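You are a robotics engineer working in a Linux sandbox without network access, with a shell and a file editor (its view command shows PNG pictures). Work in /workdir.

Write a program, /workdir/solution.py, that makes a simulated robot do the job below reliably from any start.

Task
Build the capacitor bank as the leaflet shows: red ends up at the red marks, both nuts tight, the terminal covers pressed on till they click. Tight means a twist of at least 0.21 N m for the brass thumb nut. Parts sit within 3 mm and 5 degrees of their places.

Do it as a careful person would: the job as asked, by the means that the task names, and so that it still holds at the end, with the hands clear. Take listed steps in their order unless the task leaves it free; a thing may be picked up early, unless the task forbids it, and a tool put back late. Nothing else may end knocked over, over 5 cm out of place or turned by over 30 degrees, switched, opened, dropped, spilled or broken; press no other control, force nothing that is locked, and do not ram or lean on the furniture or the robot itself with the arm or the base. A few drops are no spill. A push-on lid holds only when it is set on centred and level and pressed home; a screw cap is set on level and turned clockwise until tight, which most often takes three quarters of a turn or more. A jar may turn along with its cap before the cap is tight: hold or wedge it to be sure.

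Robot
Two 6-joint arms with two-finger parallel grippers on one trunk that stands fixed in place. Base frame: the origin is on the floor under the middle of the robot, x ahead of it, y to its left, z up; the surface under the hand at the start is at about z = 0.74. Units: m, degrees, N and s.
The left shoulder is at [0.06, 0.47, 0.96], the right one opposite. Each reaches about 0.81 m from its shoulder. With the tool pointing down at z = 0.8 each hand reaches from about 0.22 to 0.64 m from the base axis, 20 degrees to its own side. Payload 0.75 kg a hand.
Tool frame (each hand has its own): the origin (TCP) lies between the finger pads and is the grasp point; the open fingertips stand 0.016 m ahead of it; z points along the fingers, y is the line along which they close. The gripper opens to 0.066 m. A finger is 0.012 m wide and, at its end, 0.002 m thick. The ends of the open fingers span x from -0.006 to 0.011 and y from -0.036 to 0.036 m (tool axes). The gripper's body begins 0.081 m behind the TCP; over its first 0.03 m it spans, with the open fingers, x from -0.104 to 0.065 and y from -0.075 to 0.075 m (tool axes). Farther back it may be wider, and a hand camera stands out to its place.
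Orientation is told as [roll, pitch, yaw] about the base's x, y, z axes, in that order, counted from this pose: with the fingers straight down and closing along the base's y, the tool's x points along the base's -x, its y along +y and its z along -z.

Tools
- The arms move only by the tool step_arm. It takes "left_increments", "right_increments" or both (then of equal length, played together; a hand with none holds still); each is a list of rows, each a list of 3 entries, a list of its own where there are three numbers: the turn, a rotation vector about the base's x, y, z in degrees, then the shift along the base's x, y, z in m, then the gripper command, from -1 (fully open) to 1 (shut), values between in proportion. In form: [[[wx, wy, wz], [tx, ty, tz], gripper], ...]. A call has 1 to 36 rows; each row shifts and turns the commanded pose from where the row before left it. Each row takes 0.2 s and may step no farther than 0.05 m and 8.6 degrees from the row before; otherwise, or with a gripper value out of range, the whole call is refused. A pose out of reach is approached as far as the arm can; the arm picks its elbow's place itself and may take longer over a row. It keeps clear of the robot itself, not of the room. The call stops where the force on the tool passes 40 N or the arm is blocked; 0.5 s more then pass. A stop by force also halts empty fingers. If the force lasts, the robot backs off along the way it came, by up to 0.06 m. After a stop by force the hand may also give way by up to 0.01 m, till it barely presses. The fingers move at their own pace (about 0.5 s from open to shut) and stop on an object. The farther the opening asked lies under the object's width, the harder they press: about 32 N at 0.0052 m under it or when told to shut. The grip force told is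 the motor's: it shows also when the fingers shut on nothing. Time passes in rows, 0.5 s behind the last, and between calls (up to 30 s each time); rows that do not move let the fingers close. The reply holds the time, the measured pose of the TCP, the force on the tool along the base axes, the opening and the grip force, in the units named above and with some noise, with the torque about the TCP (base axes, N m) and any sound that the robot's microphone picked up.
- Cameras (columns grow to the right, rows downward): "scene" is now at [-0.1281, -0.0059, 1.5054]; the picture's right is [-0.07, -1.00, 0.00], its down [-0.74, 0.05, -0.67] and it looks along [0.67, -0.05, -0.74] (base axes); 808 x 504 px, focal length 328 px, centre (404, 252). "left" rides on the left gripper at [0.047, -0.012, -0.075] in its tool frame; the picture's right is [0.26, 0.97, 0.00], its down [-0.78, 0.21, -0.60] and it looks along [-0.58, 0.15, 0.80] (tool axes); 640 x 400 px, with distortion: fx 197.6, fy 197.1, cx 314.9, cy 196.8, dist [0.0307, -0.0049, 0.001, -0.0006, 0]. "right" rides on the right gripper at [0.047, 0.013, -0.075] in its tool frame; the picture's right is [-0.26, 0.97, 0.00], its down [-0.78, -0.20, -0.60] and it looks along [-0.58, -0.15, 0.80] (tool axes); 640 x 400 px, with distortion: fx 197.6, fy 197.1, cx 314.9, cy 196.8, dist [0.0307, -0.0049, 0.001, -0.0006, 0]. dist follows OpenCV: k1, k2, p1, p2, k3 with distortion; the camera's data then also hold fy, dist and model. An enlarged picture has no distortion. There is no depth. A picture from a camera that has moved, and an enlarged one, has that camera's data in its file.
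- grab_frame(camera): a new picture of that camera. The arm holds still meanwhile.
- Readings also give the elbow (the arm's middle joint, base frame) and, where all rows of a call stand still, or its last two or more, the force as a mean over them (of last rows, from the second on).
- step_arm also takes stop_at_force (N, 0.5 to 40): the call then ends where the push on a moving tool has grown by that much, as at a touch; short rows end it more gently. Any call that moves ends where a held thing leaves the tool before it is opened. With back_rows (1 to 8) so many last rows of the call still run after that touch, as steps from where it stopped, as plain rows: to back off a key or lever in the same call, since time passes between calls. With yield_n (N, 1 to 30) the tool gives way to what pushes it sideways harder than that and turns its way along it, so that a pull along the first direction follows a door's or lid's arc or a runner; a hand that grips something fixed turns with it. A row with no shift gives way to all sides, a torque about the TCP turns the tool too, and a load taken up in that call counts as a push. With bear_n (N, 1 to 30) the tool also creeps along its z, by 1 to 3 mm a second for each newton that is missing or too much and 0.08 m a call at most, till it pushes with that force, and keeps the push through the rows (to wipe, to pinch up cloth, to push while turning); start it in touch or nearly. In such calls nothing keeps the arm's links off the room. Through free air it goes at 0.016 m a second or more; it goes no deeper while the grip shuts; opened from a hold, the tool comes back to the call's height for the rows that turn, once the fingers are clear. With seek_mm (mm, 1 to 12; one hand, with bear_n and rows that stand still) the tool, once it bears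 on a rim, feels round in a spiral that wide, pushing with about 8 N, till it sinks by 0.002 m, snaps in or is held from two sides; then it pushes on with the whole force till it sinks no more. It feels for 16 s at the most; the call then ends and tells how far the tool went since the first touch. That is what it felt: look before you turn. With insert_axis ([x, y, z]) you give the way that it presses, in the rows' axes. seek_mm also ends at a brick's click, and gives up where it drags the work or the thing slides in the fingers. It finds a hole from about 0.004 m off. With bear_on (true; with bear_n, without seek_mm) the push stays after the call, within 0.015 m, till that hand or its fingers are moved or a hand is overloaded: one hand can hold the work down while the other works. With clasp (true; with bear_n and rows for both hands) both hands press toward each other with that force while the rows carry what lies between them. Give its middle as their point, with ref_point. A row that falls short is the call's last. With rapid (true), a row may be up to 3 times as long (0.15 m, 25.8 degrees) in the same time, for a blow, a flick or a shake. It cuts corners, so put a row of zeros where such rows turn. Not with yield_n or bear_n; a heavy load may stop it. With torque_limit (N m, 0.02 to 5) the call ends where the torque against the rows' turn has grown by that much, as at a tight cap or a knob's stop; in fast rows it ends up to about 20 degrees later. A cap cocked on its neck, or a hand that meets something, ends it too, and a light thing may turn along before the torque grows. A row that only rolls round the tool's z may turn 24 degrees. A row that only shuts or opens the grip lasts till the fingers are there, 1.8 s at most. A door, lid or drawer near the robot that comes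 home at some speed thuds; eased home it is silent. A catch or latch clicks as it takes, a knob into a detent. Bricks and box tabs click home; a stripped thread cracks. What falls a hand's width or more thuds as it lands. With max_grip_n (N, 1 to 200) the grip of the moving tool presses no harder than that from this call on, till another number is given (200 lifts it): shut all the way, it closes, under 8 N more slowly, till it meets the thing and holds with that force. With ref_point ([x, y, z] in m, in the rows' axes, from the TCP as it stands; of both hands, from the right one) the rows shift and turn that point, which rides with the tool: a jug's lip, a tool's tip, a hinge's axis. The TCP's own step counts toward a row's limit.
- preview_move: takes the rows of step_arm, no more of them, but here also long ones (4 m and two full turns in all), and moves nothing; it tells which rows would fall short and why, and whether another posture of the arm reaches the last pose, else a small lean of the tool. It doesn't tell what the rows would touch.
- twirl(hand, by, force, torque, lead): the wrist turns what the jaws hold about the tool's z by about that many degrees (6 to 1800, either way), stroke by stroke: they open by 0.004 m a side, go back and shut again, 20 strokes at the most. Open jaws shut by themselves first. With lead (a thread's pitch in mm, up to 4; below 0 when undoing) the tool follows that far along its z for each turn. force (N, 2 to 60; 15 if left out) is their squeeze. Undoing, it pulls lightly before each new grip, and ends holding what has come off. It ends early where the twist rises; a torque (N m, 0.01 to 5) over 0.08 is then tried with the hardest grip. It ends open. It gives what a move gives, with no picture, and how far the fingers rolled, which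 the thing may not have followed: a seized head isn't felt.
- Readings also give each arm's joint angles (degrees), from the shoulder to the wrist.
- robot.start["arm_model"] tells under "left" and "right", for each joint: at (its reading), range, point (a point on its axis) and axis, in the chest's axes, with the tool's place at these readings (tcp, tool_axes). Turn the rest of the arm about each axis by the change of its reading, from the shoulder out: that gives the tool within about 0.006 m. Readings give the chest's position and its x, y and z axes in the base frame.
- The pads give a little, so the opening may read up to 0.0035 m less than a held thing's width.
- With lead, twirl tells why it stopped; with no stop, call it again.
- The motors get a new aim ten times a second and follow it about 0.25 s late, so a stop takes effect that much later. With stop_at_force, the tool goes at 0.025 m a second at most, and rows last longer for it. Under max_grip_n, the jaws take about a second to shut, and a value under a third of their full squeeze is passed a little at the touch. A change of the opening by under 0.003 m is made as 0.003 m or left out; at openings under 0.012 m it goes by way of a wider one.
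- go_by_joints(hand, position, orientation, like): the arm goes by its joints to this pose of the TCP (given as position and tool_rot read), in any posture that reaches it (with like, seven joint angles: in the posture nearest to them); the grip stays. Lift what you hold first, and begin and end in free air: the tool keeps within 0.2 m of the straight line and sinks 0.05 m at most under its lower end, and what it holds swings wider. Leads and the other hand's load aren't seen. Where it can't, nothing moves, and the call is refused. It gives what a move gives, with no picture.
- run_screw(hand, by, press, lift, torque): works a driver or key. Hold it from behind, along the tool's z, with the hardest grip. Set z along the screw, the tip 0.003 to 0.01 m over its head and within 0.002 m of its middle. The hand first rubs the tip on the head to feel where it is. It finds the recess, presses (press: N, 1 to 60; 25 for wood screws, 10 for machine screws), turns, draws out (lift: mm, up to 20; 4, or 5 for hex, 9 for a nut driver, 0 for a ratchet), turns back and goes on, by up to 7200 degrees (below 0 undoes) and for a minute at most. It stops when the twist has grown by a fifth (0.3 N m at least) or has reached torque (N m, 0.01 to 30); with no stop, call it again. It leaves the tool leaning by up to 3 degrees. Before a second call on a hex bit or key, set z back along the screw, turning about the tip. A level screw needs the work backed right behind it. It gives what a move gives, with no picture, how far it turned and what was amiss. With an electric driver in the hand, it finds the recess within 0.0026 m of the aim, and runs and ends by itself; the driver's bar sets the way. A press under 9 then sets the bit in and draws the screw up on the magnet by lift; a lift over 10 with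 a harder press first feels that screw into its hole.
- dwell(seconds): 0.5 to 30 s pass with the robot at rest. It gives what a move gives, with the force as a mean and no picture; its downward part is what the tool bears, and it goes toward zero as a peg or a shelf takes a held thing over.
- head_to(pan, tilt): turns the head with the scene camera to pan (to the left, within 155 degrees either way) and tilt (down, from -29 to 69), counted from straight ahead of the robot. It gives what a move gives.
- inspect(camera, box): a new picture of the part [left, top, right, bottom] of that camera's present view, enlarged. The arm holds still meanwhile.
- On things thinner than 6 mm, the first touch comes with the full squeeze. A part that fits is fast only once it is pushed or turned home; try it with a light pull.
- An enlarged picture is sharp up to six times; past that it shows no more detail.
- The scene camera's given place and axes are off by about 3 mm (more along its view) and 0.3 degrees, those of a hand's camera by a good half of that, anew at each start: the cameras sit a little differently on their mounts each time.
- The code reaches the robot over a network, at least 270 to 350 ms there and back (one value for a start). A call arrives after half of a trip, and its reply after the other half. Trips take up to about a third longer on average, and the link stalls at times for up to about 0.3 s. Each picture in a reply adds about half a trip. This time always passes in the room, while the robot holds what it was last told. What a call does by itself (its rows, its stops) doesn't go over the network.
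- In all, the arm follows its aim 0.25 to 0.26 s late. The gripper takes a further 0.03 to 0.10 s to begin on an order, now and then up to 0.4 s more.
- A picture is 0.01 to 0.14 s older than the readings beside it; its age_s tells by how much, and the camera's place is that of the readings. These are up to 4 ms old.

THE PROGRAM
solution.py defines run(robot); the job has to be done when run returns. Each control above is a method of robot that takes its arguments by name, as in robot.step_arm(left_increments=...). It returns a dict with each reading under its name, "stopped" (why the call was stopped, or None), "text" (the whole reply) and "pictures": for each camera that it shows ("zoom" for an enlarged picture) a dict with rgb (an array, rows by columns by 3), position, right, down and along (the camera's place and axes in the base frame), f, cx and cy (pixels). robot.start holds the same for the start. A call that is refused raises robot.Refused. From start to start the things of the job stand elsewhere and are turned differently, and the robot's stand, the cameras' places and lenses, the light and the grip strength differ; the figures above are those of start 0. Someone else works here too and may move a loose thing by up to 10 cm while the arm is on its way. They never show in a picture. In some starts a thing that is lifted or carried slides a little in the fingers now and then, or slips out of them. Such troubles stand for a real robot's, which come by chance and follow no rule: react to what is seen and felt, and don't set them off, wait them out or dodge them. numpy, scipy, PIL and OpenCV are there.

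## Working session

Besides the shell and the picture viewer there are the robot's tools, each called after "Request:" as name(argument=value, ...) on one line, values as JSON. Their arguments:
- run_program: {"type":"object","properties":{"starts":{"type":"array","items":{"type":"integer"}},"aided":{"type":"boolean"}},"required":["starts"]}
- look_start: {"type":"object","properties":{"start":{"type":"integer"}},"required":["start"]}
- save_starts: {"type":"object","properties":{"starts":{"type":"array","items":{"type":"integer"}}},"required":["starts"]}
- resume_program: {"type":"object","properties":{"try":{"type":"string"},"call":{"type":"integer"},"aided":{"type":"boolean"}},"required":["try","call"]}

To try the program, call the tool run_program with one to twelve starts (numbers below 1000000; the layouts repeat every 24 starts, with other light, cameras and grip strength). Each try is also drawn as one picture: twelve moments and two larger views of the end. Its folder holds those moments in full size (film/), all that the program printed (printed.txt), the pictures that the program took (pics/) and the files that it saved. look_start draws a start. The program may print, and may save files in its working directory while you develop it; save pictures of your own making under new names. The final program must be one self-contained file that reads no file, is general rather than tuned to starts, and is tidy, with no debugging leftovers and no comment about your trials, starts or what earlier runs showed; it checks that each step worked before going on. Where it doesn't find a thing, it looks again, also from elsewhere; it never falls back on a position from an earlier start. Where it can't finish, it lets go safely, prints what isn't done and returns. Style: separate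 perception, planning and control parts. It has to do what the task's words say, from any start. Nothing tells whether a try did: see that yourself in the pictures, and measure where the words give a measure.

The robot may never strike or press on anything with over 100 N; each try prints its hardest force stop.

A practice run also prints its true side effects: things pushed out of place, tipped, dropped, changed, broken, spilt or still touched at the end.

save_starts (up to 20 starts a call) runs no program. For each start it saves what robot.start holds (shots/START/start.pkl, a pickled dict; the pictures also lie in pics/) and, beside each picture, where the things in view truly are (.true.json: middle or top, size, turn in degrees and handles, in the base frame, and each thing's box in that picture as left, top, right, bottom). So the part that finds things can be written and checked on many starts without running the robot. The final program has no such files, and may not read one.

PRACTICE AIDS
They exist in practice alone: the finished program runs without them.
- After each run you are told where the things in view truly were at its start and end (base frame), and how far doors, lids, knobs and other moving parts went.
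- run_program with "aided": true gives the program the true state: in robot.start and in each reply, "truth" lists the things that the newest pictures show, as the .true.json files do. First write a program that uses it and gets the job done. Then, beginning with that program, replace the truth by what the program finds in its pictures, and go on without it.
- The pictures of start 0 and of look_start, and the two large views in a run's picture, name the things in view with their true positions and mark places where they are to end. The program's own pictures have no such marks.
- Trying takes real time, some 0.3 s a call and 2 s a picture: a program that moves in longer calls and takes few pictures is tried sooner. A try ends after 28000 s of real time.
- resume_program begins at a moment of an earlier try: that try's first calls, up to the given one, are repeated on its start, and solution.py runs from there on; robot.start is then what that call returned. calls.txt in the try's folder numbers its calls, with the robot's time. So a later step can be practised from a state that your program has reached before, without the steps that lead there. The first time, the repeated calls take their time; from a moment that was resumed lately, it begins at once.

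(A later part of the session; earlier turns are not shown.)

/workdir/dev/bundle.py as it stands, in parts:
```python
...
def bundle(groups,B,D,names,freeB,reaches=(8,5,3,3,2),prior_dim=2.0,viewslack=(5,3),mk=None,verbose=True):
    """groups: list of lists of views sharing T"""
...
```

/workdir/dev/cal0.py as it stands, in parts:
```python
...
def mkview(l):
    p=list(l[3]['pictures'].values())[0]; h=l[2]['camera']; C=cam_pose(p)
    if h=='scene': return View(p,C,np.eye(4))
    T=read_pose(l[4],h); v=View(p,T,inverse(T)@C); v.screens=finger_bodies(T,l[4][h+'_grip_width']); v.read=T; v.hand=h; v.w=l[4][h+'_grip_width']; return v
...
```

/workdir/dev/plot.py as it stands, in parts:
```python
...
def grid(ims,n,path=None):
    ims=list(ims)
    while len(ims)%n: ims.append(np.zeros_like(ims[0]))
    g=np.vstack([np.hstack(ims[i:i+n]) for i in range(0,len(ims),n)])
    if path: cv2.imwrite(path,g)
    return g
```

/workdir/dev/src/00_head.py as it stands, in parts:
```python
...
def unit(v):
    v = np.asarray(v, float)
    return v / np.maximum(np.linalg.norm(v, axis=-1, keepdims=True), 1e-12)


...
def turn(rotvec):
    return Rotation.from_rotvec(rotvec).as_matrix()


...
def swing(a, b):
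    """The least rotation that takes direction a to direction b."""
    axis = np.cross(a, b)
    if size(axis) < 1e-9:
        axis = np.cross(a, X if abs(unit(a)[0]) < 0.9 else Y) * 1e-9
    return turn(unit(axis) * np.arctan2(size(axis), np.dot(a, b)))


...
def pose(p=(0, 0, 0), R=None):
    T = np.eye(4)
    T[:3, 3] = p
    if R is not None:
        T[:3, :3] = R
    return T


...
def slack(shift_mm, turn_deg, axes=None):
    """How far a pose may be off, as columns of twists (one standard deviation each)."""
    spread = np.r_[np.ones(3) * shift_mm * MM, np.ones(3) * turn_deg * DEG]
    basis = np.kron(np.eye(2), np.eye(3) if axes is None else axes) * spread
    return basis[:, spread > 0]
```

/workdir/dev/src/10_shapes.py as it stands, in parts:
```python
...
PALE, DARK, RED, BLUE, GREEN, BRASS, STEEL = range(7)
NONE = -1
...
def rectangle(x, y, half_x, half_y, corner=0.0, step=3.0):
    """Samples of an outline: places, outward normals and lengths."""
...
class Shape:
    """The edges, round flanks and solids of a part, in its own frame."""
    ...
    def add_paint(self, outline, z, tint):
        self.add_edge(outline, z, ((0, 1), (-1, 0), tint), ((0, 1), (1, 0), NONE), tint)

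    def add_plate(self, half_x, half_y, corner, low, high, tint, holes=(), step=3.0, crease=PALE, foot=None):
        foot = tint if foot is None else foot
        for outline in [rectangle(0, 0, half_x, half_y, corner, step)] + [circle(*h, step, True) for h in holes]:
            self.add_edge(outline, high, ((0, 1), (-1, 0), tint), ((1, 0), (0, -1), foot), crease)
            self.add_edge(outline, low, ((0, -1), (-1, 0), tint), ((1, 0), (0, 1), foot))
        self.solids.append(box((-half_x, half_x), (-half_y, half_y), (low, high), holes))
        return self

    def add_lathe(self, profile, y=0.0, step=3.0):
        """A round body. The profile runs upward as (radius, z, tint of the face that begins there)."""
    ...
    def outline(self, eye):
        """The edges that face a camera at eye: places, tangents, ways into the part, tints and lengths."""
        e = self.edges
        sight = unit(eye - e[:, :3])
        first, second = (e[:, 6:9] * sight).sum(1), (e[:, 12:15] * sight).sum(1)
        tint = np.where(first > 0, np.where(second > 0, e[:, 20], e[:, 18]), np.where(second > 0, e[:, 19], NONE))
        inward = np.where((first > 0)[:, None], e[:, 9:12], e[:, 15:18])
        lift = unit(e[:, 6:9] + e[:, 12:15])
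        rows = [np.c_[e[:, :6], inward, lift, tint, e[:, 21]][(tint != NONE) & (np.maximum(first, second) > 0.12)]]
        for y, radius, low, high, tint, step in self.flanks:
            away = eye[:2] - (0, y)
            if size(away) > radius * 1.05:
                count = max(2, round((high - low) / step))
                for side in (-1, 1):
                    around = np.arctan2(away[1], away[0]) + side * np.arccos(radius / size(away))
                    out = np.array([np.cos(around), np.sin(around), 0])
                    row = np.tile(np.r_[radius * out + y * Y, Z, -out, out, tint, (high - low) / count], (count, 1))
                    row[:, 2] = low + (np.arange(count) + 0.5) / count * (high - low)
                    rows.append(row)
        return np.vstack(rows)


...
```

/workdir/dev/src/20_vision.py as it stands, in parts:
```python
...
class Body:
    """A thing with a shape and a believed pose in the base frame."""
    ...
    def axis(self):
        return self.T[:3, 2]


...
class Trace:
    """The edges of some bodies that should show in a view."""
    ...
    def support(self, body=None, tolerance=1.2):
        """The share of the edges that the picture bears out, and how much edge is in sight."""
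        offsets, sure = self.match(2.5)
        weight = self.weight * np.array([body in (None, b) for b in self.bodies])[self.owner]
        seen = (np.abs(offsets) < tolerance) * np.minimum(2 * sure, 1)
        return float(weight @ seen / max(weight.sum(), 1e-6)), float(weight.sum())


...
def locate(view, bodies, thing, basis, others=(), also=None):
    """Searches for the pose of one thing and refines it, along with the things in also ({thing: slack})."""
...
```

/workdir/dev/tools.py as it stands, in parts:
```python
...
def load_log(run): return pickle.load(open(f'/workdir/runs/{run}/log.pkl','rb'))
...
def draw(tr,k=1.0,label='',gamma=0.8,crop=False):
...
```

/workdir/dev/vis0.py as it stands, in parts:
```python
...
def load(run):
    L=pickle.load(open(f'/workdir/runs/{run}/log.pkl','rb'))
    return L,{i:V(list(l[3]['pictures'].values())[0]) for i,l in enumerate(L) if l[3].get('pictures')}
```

View /workdir/dev/a.png

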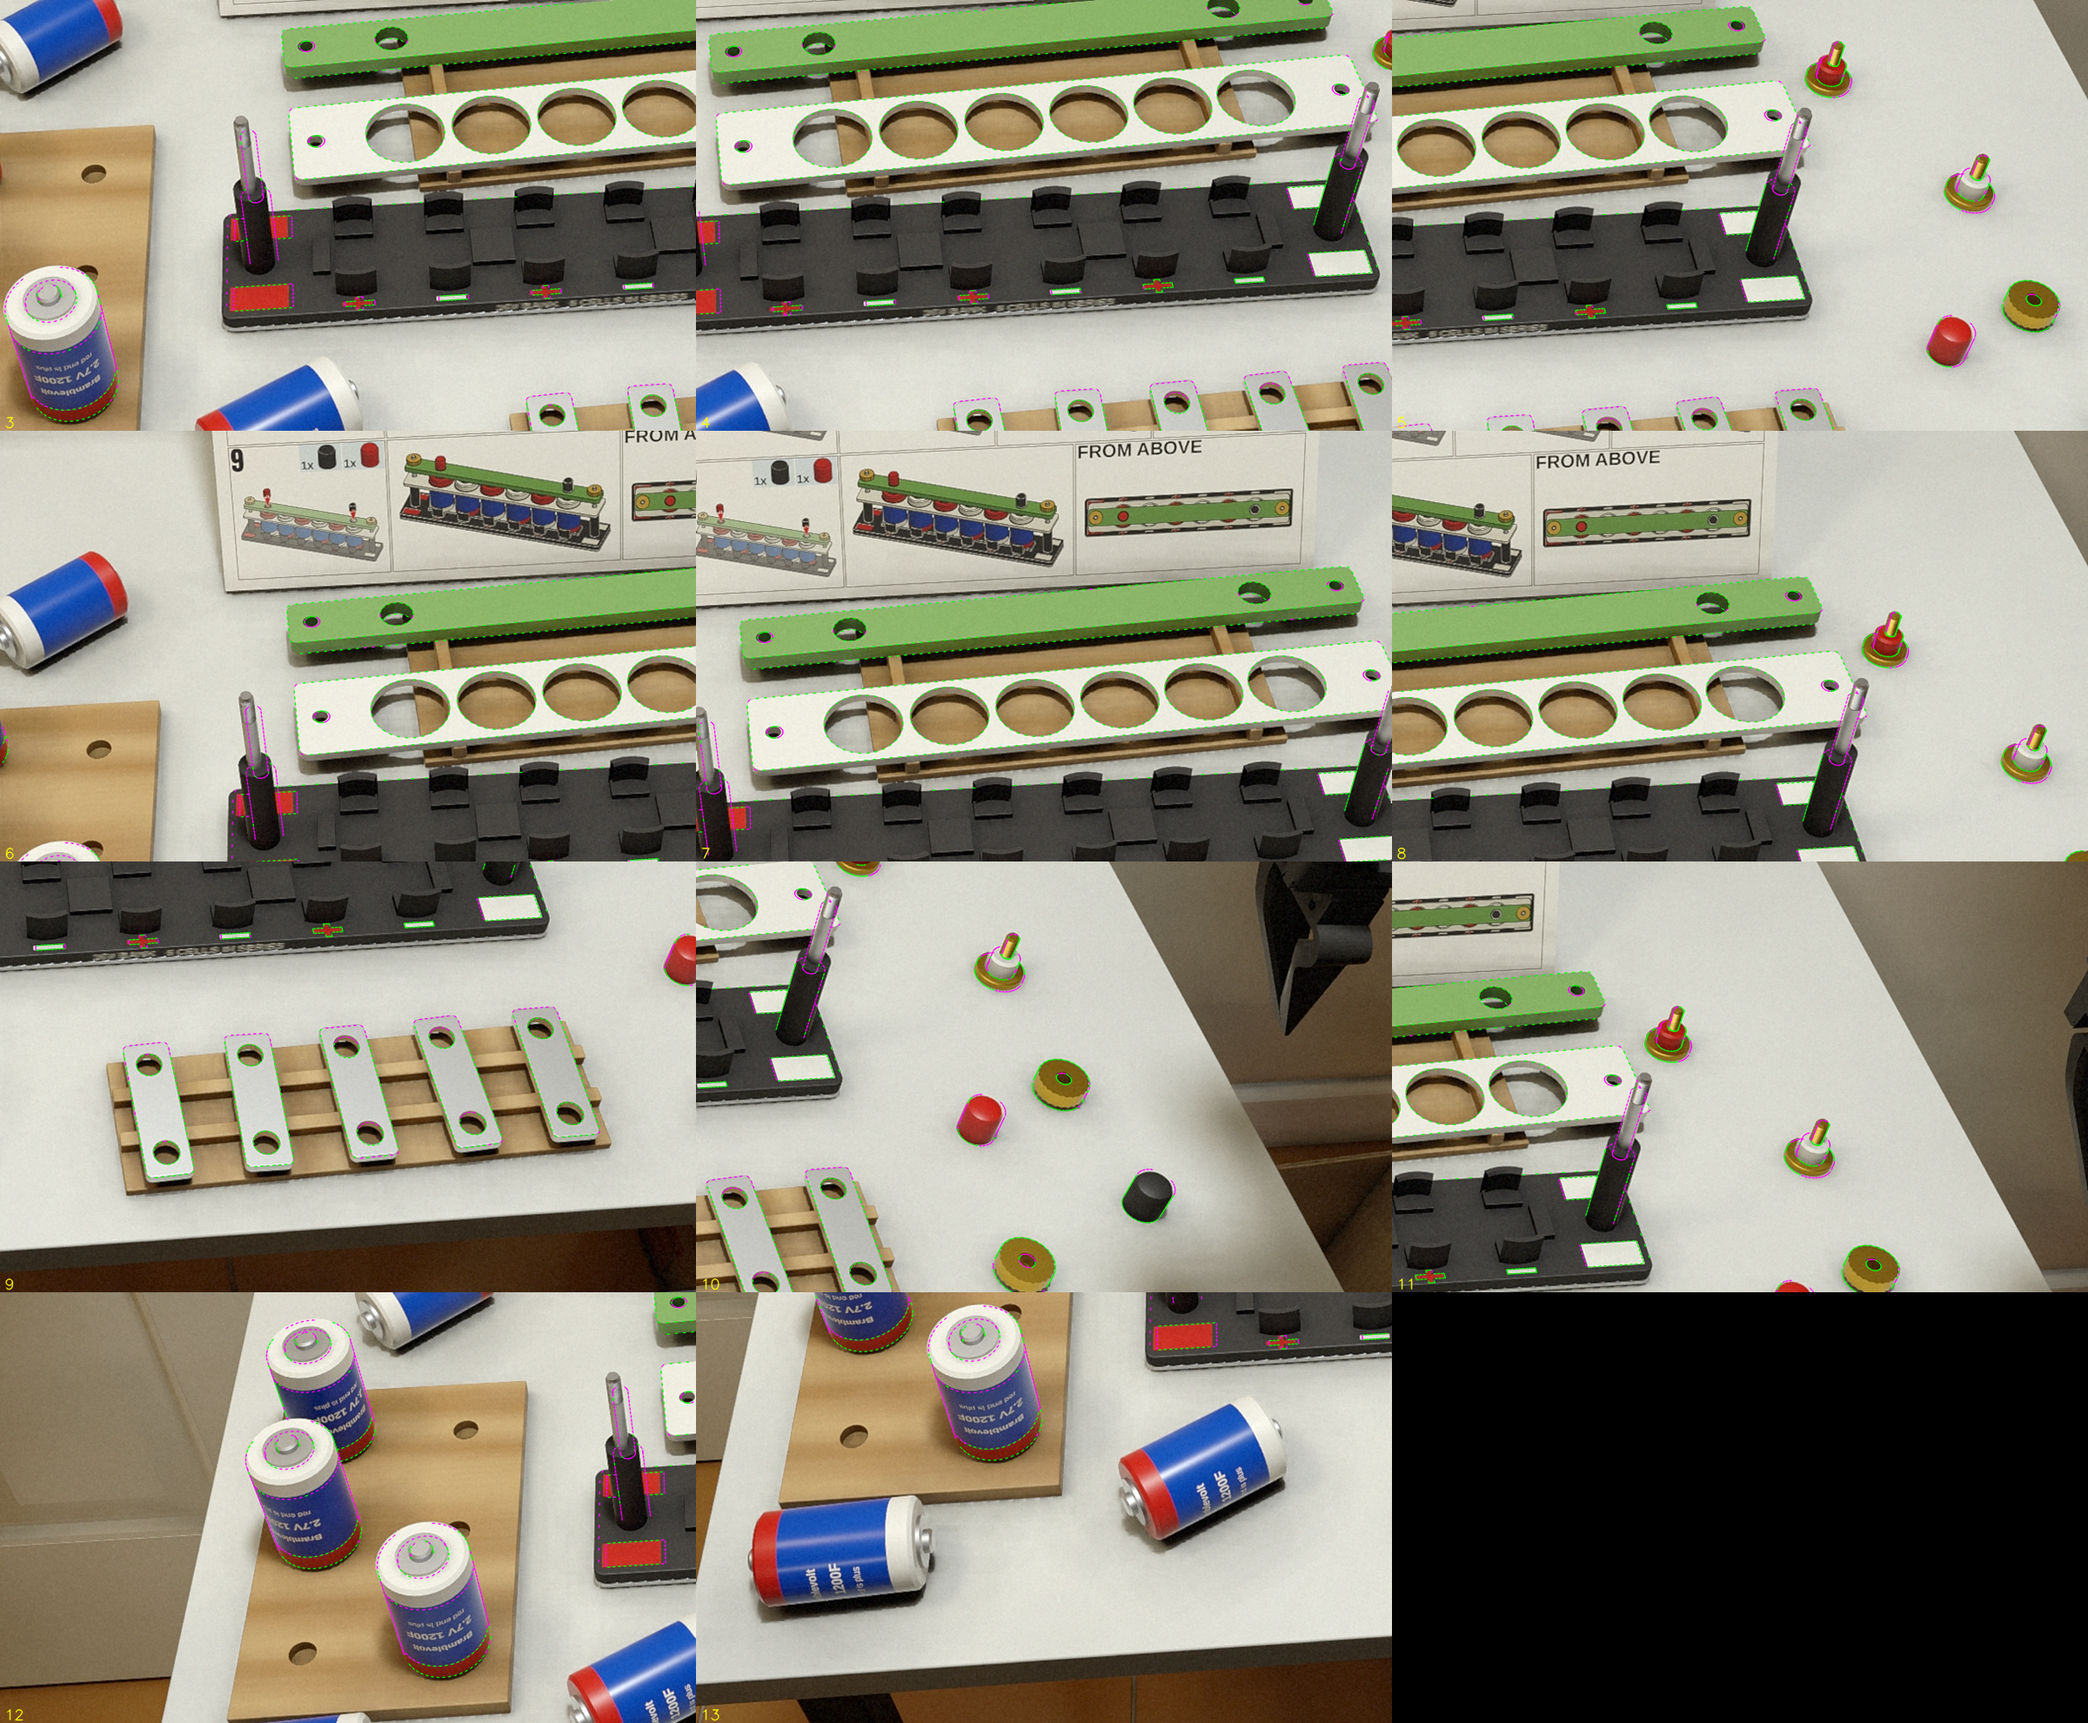

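```bash
cd /workdir/dev; cat > parts1.py <<'E'
D=dict(hx=37.5,hy=206,hb=-8,mx=33,ml=8.2,mw=1.65,mp=4.5,px=24.8,py=184.5,pa=8.3,pb=16.5,post=185,sr=8,sz=57,pr=4,pz=112,
  cr=23,cb=25,cl=37,cc=1.5,br=12.5,bz=38.5,tr=5.5,tz=44.5,
  lx=12,ly=39,lh=6.5,lt=2.5,lp=26,sx=29,sy=198,sh=23.5,sp=4.65,st=3,bx=17,bh=10.3,bt=5,bp=4.65,spo=184,
  fr=14,fz=4,kr=8.5,kz=17,kc=1.5,nr=3,nz=33,vr=10,vz=22,vc=1.5,ur=14,uz=11,uh=4,uz0=0)
def shapes(D):
    class d: pass
    [setattr(d,k,v) for k,v in D.items()]
    S={}
    h=Shape().add_plate(d.hx,d.hy,5,d.hb,0,DARK,step=8,crease=NONE,foot=NONE)
    for sx in (-1,1):
        for sy in (-1,1): h.add_paint(rectangle(sx*d.px,sy*d.py,d.pa,d.pb),0,RED if sy>0 else PALE)
        for k in range(6):
            y=130-52*k; o=rectangle(sx*d.mx,y,d.mw,d.ml,step=2)
            if k%2==0:
                o=o[np.abs(o[:,1]-y)>2.5]; h.add_paint(o,0,RED)
                o=rectangle(sx*d.mx,y,d.mp,d.mw,step=1.5); h.add_paint(o[np.abs(o[:,0]-sx*d.mx)>2.5],0,RED)
            else: h.add_paint(o,0,PALE)
            h.solids.append(box((sx*21,sx*28),(y-11,y+11),(0,15)))
        h.add_lathe([(d.sr,0,DARK),(d.sr,d.sz,DARK),(d.pr,d.sz,STEEL),(d.pr,d.pz-1,STEEL),(d.pr-1,d.pz,STEEL),(0,d.pz,NONE)],y=sx*d.post)
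    S['holder']=h
    def end(t): return [(d.cr,d.cl-d.cc,t),(d.cr-d.cc,d.cl,t),(d.br,d.cl,STEEL),(d.br,d.bz,STEEL),(d.tr,d.bz,STEEL),(d.tr,d.tz-1,STEEL),(d.tr-1,d.tz,STEEL),(0,d.tz,NONE)]
    up=[(d.cr,d.cb,RED)]+end(RED); w=[(d.cr,d.cb,PALE)]+end(PALE)
    low=[(r,-z,t) for (r,z,_),t in zip(w[::-1],[x[2] for x in w[-2::-1]]+[BLUE])]
    S['cell']=Shape().add_lathe(low+up)
    S['link']=Shape().add_plate(d.lx,d.ly,3,-d.lt,d.lt,STEEL,[(0,s*d.lp,d.lh) for s in(-1,1)],foot=NONE,crease=STEEL)
    S['spacer']=Shape().add_plate(d.sx,d.sy,4,-d.st,d.st,PALE,[(0,130-52*k,d.sh) for k in range(6)]+[(0,s*d.spo,d.sp) for s in(-1,1)],step=5,foot=NONE)
    S['bar']=Shape().add_plate(d.bx,d.sy,4,-d.bt,d.bt,GREEN,[(0,s*130,d.bh) for s in(-1,1)]+[(0,s*d.spo,d.bp) for s in(-1,1)],step=5)
    for n,t in (('red terminal',RED),('white terminal',PALE)):
        S[n]=Shape().add_lathe([(0,0,BRASS),(d.fr,0,BRASS),(d.fr,d.fz,BRASS),(d.kr,d.fz,t),(d.kr,d.kz-d.kc,t),(d.kr-d.kc,d.kz,t),(d.nr,d.kz,BRASS),(d.nr,d.nz-0.8,BRASS),(d.nr-0.8,d.nz,BRASS),(0,d.nz,NONE)],step=2)
    for n,t in (('red cover',RED),('black cover',DARK)):
        S[n]=Shape().add_lathe([(0,0,t),(d.vr,0,t),(d.vr,d.vz-d.vc,t),(d.vr-d.vc,d.vz,t),(0,d.vz,NONE)],step=2)
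    S['nut']=Shape().add_lathe([(0,d.uz0,BRASS),(d.ur,d.uz0,BRASS),(d.ur,d.uz,BRASS),(d.uh,d.uz,STEEL),(0,d.uz,NONE)],step=2)
    return S
E
cat > cal2.py <<'E'
exec(open('/workdir/dev/cal0.py').read().split("if __name__")[0]); exec(open('/workdir/dev/bundle.py').read()); exec(open('/workdir/dev/parts1.py').read())
S=shapes(D)
L=load_log('005_start0'); B=[Body(S[k],T,k) for k,T in pickle.load(open('B0.pkl','rb'))]
groups=[]; last=None
for i,l in enumerate(L):
    if l[0]=='step_arm': last=None
    if l[3].get('pictures'):
        v=mkview(l); v.i=i
        if last is None: last=[]; groups.append(last)
        last.append(v)
g=groups[0]; v=g[2]; tr,_=locate(v,[b for b in B if b.kind!='holder'],v,slack(5,0.5),B)
for u in g: u.T=v.T.copy()
for c,yaw,v in (((0.32,0.221,0.763),1,g[11]),((0.355,0.043,0.763),-65,g[11]),((0.657,0.183,0.763),-54,g[4])):
    best=None
    for a in (0,90,180,270):
        ax=turn(Z*(yaw+a)*DEG)@X; b=Body(S['cell'],pose(c,swing(Z,ax)),'cell'); tr,_=locate(v,[b],b,slack(np.array([2,2,0]),np.array([0,0,2])))
        if best is None or tr.support()[0]>best[0]: best=(tr.support()[0],a,b)
    print(best[:2]); B.append(best[2])
groups[0]=g[1:]
for g in groups[1:]:
    v=g[0]; tr,_=locate(v,B,v,slack(5,3)); 
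    for u in g[1:]: u.T=v.T.copy(); u.screens=v.screens
    print(v.i,np.round(tr.support(),2),end='; ')
free={}
for b in B:
    if b.kind=='holder': free[b]=slack(np.array([3,3,2]),np.array([0,0,1]))
    elif b.kind=='cell' and abs(b.axis[2])<0.5: free[b]=slack(np.array([.5,.5,0]),np.array([0,0,1]))
    elif b.kind in('link','spacer','bar'): free[b]=slack(np.array([.3,.3,.1]),np.array([0,0,.3]))
    elif b.kind in('nut','black cover'): free[b]=slack(np.array([3,3,0]),0)
    else: free[b]=slack(np.array([.3,.3,.3*(b.kind=='cell')]),0)
names=[k for k in D if k not in('lt','st','bt','lp')]
t=time.time()
D=bundle(groups,B,D,names,free,reaches=(8,5,4,3,3,2,2),viewslack=(3,1))
print(time.time()-t)
for b in B: print(b.kind,b.p*1e3,np.round(np.degrees(np.arctan2(b.T[1,0],b.T[0,0])),2))
pickle.dump((D,[(b.kind,b.T) for b in B],[(v.i,v.T,v.centre) for g in groups for v in g]),open('B1.pkl','wb'))
V={v.i:v for g in groups for v in g}
grid([draw(Trace(V[i],B),k=640/V[i].rgb.shape[1],label=str(i))[:396] for i in (3,12,16,26,30,33,44,47,51,54,58,64,70,73,76)],3,'a.png')
E
python3 cal2.py
```

```text
(0.5877524548389029, 90)
(0.4501994903655, 180)
(0.5466801110890751, 0)
15 [  0.83 595.01]; 19 [  0.78 558.  ]; 22 [  0.71 721.42]; 25 [  0.7  750.42]; 28 [  0.84 783.84]; 32 [  0.85 564.58]; 35 [  0.79 692.85]; 38 [  0.89 441.96]; 41 [  0.88 234.56]; 43 [  0.85 185.07]; 46 [  0.75 296.79]; 49 [  0.66 213.76]; 53 [  0.65 211.93]; 57 [  0.73 701.6 ]; 60 [  0.76 639.22]; 63 [  0.71 567.47]; 66 [  0.67 917.2 ]; 69 [  0.53 391.59]; 72 [  0.77 540.93]; 75 [  0.73 780.55]; 0 inl 0.702 pix [ 0.05 -0.07]
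1 inl 0.89 pix [ 0.04 -0.07]
2 inl 0.931 pix [ 0.04 -0.07]
3 inl 0.947 pix [ 0.04 -0.07]
4 inl 0.947 pix [ 0.04 -0.07]
5 inl 0.957 pix [ 0.03 -0.07]
6 inl 0.956 pix [ 0.03 -0.06]
hx=37.15(0.02) hy=204.32(0.03) hb=-8.00(2.00) mx=33.02(0.01) ml=8.20(0.02) mw=1.38(0.01) mp=4.53(0.04) px=25.00(0.01) py=183.99(0.02) pa=8.21(0.01) pb=16.23(0.01) post=184.00(0.02) sr=8.81(0.01) sz=60.22(0.07) pr=3.91(0.01) pz=112.39(0.08) cr=22.91(0.01) cb=25.87(0.01) cl=37.96(0.02) cc=1.76(0.03) br=12.90(0.02) bz=40.11(0.02) tr=6.07(0.03) tz=43.47(0.04) lx=11.84(0.01) ly=38.95(0.02) lh=6.83(0.01) sx=29.08(0.01) sy=197.89(0.02) sh=23.72(0.01) sp=4.62(0.02) bx=16.92(0.01) bh=10.45(0.02) bp=4.71(0.04) spo=184.05(0.03) fr=13.69(0.02) fz=5.13(0.03) kr=8.89(0.01) kz=17.56(0.04) kc=2.01(0.06) nr=3.88(0.01) nz=32.83(0.04) vr=9.95(0.01) vz=21.32(0.34) vc=3.20(0.35) ur=13.50(0.02) uz=12.85(0.06) uh=4.25(0.02) uz0=0.78(0.07)
32.64523005485535
holder [ 471.11 -129.85  754.33] -0.02
cell [471.27 228.1  791.87] 0.0
cell [395.13 152.14 792.  ] 0.0
cell [547.03 228.12 792.08] 0.0
link [328.89 -99.18 756.56] 92.83
link [ 330.7  -151.16  756.46] 89.85
link [ 332.34 -203.09  756.52] 91.86
link [ 334.15 -255.1   756.4 ] 93.88
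link [ 335.76 -306.98  756.54] 90.77
spacer [ 563.78 -163.32  758.97] 2.99
bar [ 640.84 -159.33  760.72] 3.0
red terminal [ 621.04 -398.5   740.  ] 0.0
white terminal [ 519.38 -455.7   740.  ] 0.0
red cover [ 405.99 -403.47  740.  ] 0.0
nut [ 428.97 -458.52  740.  ] 0.0
nut [ 314.77 -396.49  740.  ] 0.0
black cover [ 350.07 -475.85  740.  ] 0.0
cell [320.38 221.67 763.  ] 2.79
cell [355.21  42.83 763.  ] 27.59
cell [657.76 182.84 763.  ] 37.78
```

View /workdir/dev/a.png

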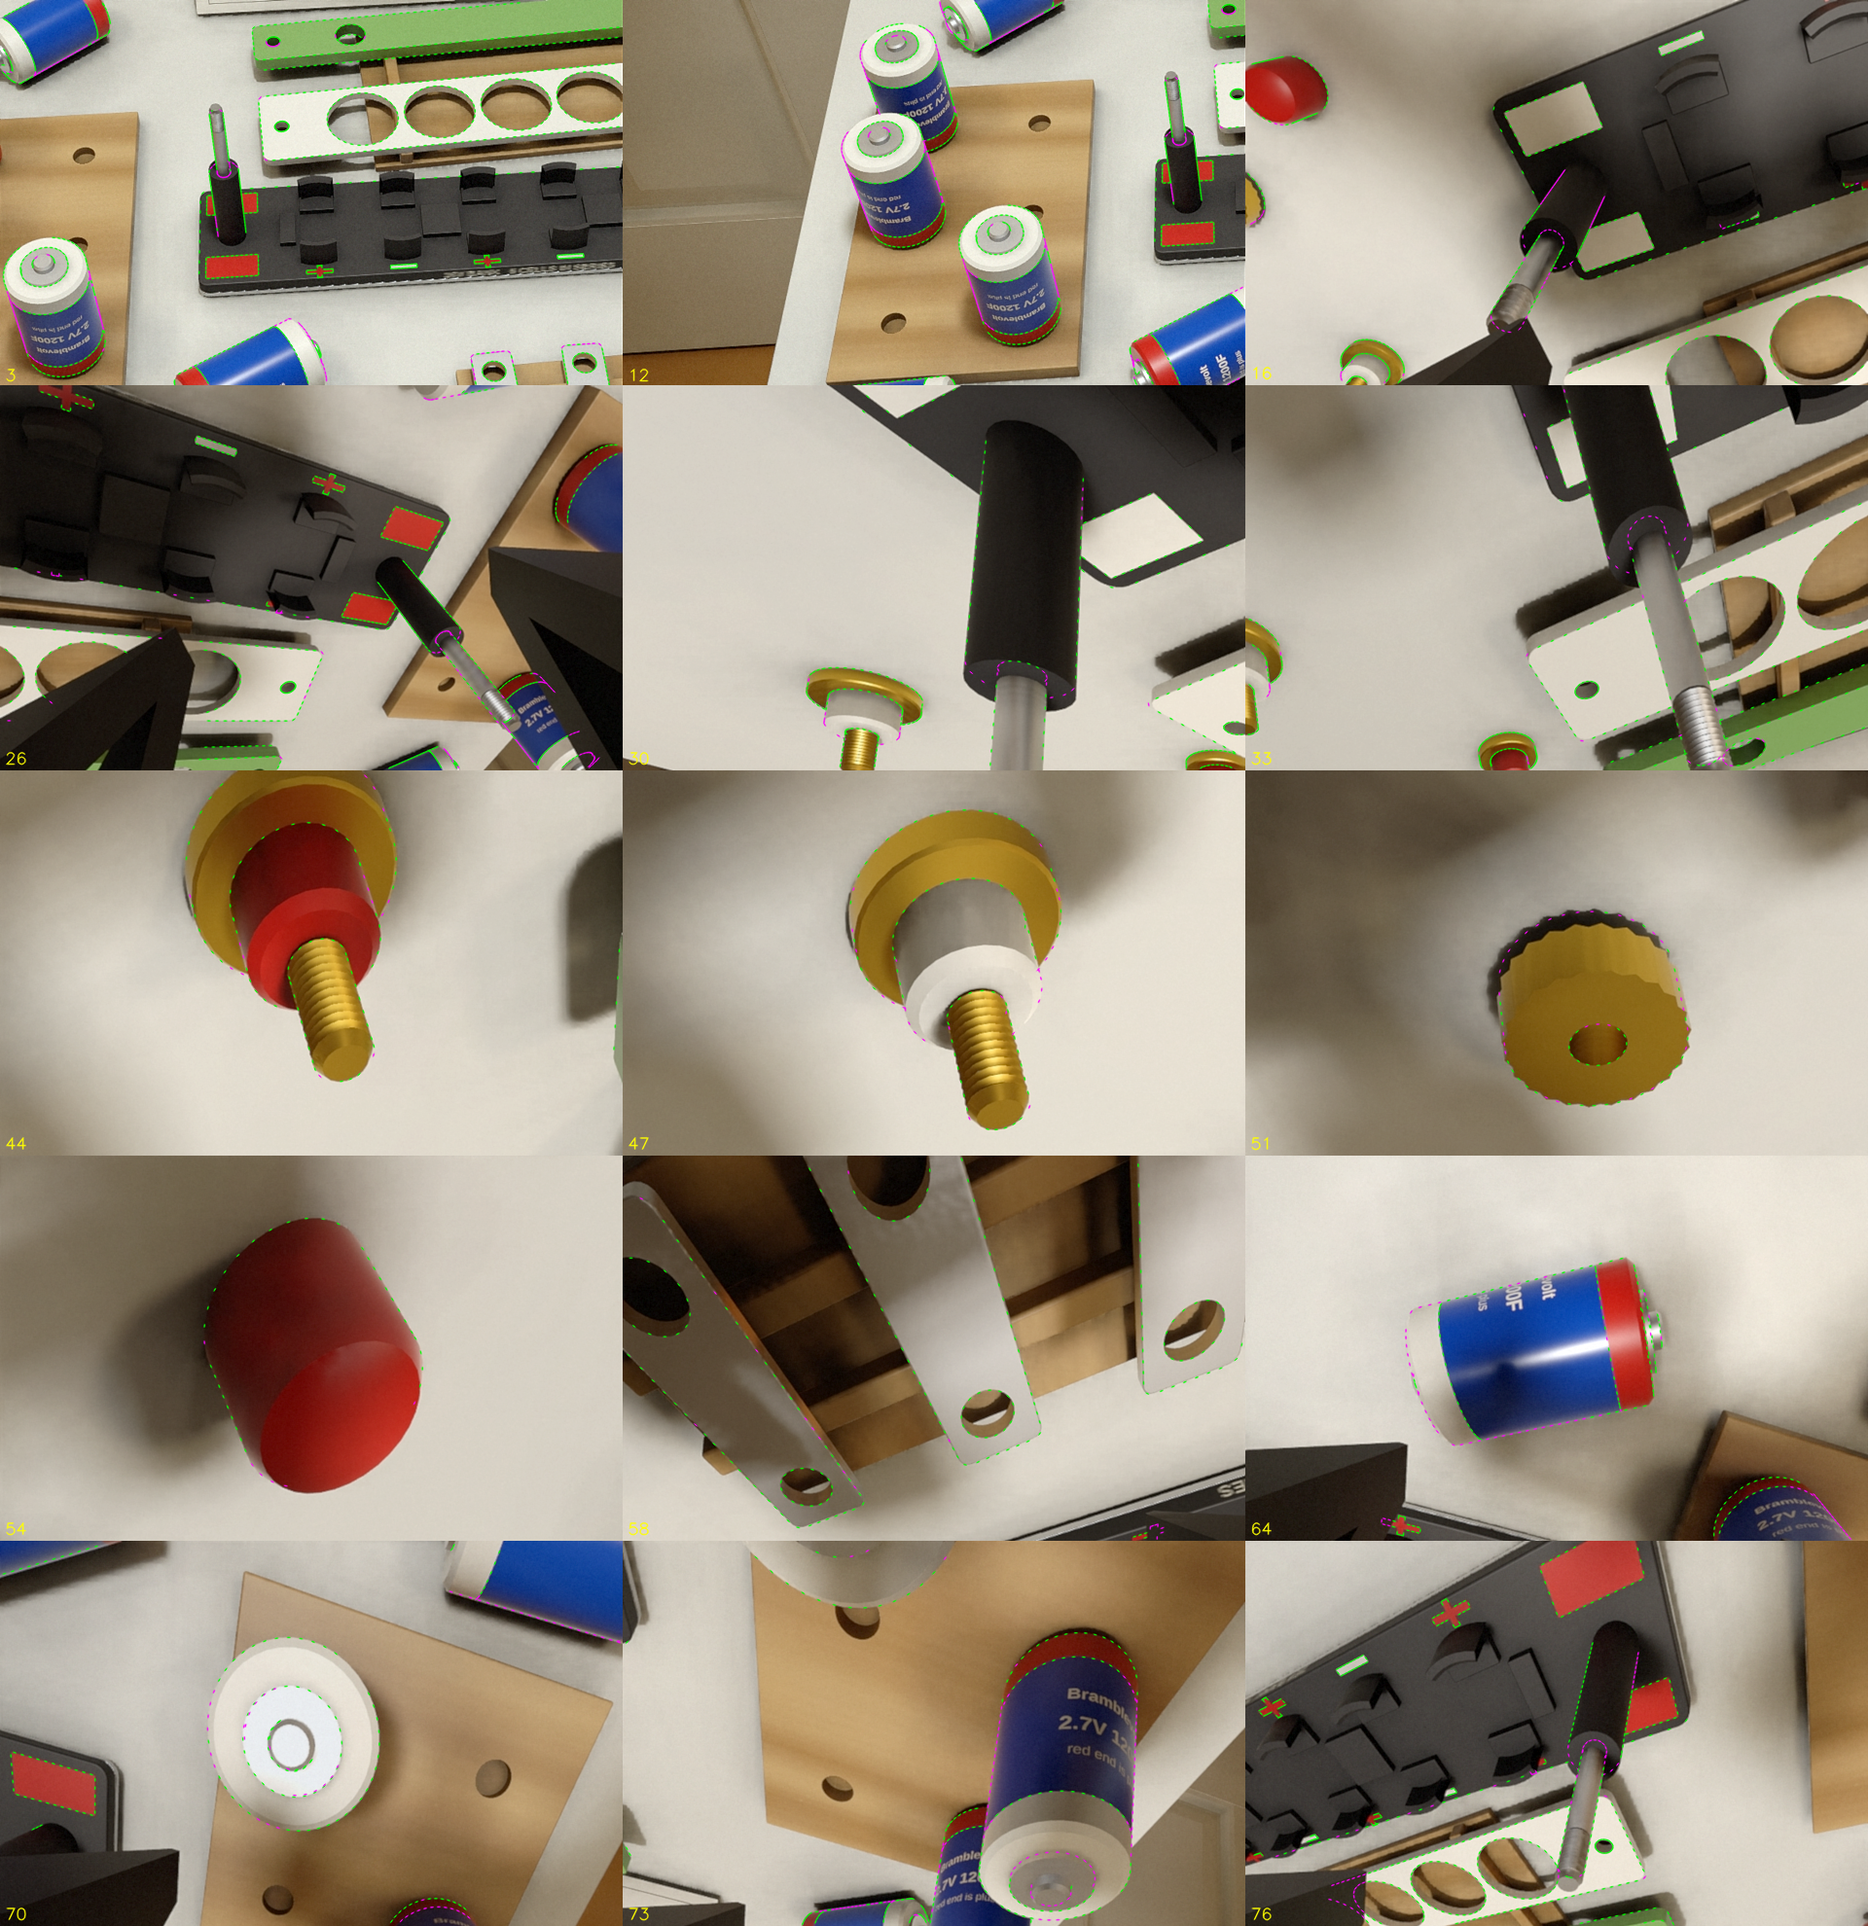

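```bash
cd /workdir/dev; python3 - <<'E'
s=open('src/10_shapes.py').read()
old=s[s.index("        inward = np.where((first > 0)"):s.index("        for y, radius, low, high, tint, step in self.flanks:")]
new='''        lift = unit(e[:, 6:9] + e[:, 12:15])
        flatter = np.where((first > second)[:, None], e[:, 9:12], -e[:, 15:18])
        inward = np.where((np.minimum(first, second) > 0)[:, None], flatter, -lift)
        rows = [np.c_[e[:, :6], inward, lift, tint, e[:, 21]][tint != NONE]]
'''
open('src/10_shapes.py','w').write(s.replace(old,new))
s=open('parts1.py').read()
s='''D=dict(hx=37.15,hy=204.3,hb=-8,mx=33,ml=8.2,mw=1.4,mp=4.5,px=25,py=184,pa=8.2,pb=16.2,post=184,sr=9,sz=62,pr=4,pz=114,
  cr=23,cb=26,cl=38,cc=2,br=13,bz=40,tr=6,tz=44.5,
  lx=12,ly=39,lh=6.8,lt=2.5,lp=26,sx=29,sy=198,sh=23.7,sp=4.7,st=3,bx=17,bh=10.5,bt=5,bp=4.7,spo=184,
  fr=14,fz=5,kr=9,kz=17.5,kc=2,nr=4,nz=33,vr=10,vz=22,vc=2,ur=13.7,uz=13,uh=4.2,uz0=4,nc=1.5,pc=1.5,tc=1)
'''+s[s.index('def shapes'):]
s=s.replace("(d.nr,d.nz-0.8,BRASS),(d.nr-0.8,d.nz,BRASS)","(d.nr,d.nz-d.nc,BRASS),(d.nr-d.nc,d.nz,BRASS)").replace("(d.pr,d.pz-1,STEEL),(d.pr-1,d.pz,STEEL)","(d.pr,d.pz-d.pc,STEEL),(d.pr-d.pc,d.pz,STEEL)").replace("(d.tr,d.tz-1,STEEL),(d.tr-1,d.tz,STEEL)","(d.tr,d.tz-d.tc,STEEL),(d.tr-d.tc,d.tz,STEEL)")
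s=s.replace("w=[(d.cr,d.cb,PALE)]+end(PALE)","w=[(d.cr,d.cb,STEEL)]+end(STEEL)")
open('parts1.py','w').write(s)
s=open('cal2.py').read()
s=s.replace("for k,T in pickle.load(open('B0.pkl','rb'))]","for k,T in pickle.load(open('B0.pkl','rb'))]; B[0].T=pose([0.4711,-0.1299,0.7543])")
s=s.replace("(3,12,16,26,30,33,44,47,51,54,58,64,70,73,76)","(10,16,30,33,44,51,54,64,73)")
open('cal2.py','w').write(s)
E
python3 cal2.py | head -12
```

```text
(0.7732756622290035, 90)
(0.6510124207186773, 180)
(0.743493245874097, 0)
15 [  0.9  603.88]; 19 [  0.87 574.23]; 22 [  0.88 712.69]; 25 [  0.85 749.01]; 28 [  0.92 787.81]; 32 [  0.89 571.8 ]; 35 [  0.86 669.84]; 38 [  0.9  447.66]; 41 [  0.88 238.75]; 43 [  0.83 190.27]; 46 [  0.78 300.84]; 49 [  0.79 214.65]; 53 [  0.78 211.19]; 57 [  0.85 696.72]; 60 [  0.85 623.04]; 63 [  0.79 576.09]; 66 [  0.74 904.31]; 69 [  0.67 388.79]; 72 [  0.81 532.97]; 75 [  0.8  771.25]; 0 inl 0.81 pix [ 0.03 -0.07]
1 inl 0.897 pix [ 0.04 -0.08]
2 inl 0.922 pix [ 0.05 -0.08]
3 inl 0.941 pix [ 0.04 -0.07]
4 inl 0.944 pix [ 0.04 -0.08]
5 inl 0.952 pix [ 0.04 -0.07]
6 inl 0.955 pix [ 0.04 -0.07]
hx=37.15(0.02) hy=204.32(0.03) hb=-8.00(2.00) mx=33.02(0.01) ml=8.20(0.02) mw=1.38(0.01) mp=4.53(0.04) px=25.00(0.01) py=183.99(0.02) pa=8.21(0.01) pb=16.23(0.01) post=183.98(0.02) sr=8.81(0.01) sz=63.74(0.04) pr=3.90(0.01) pz=114.80(0.31) cr=22.89(0.01) cb=25.87(0.01) cl=37.91(0.02) cc=1.67(0.03) br=12.96(0.02) bz=40.06(0.02) tr=6.02(0.02) tz=43.34(0.03) lx=11.84(0.01) ly=38.95(0.02) lh=6.83(0.01) sx=29.08(0.01) sy=197.88(0.02) sh=23.72(0.01) sp=4.62(0.02) bx=16.92(0.01) bh=10.45(0.02) bp=4.70(0.04) spo=184.04(0.03) fr=13.70(0.01) fz=5.00(2.00) kr=8.82(0.01) kz=17.56(0.03) kc=2.00(0.06) nr=3.89(0.01) nz=33.92(0.18) vr=9.96(0.01) vz=20.82(0.30) vc=2.04(0.31) ur=13.54(0.02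) uz=12.97(0.05) uh=4.29(0.01) uz0=3.75(0.06) nc=2.34(0.20) pc=-0.95(0.34) tc=0.02(0.02)
38.79768657684326
```

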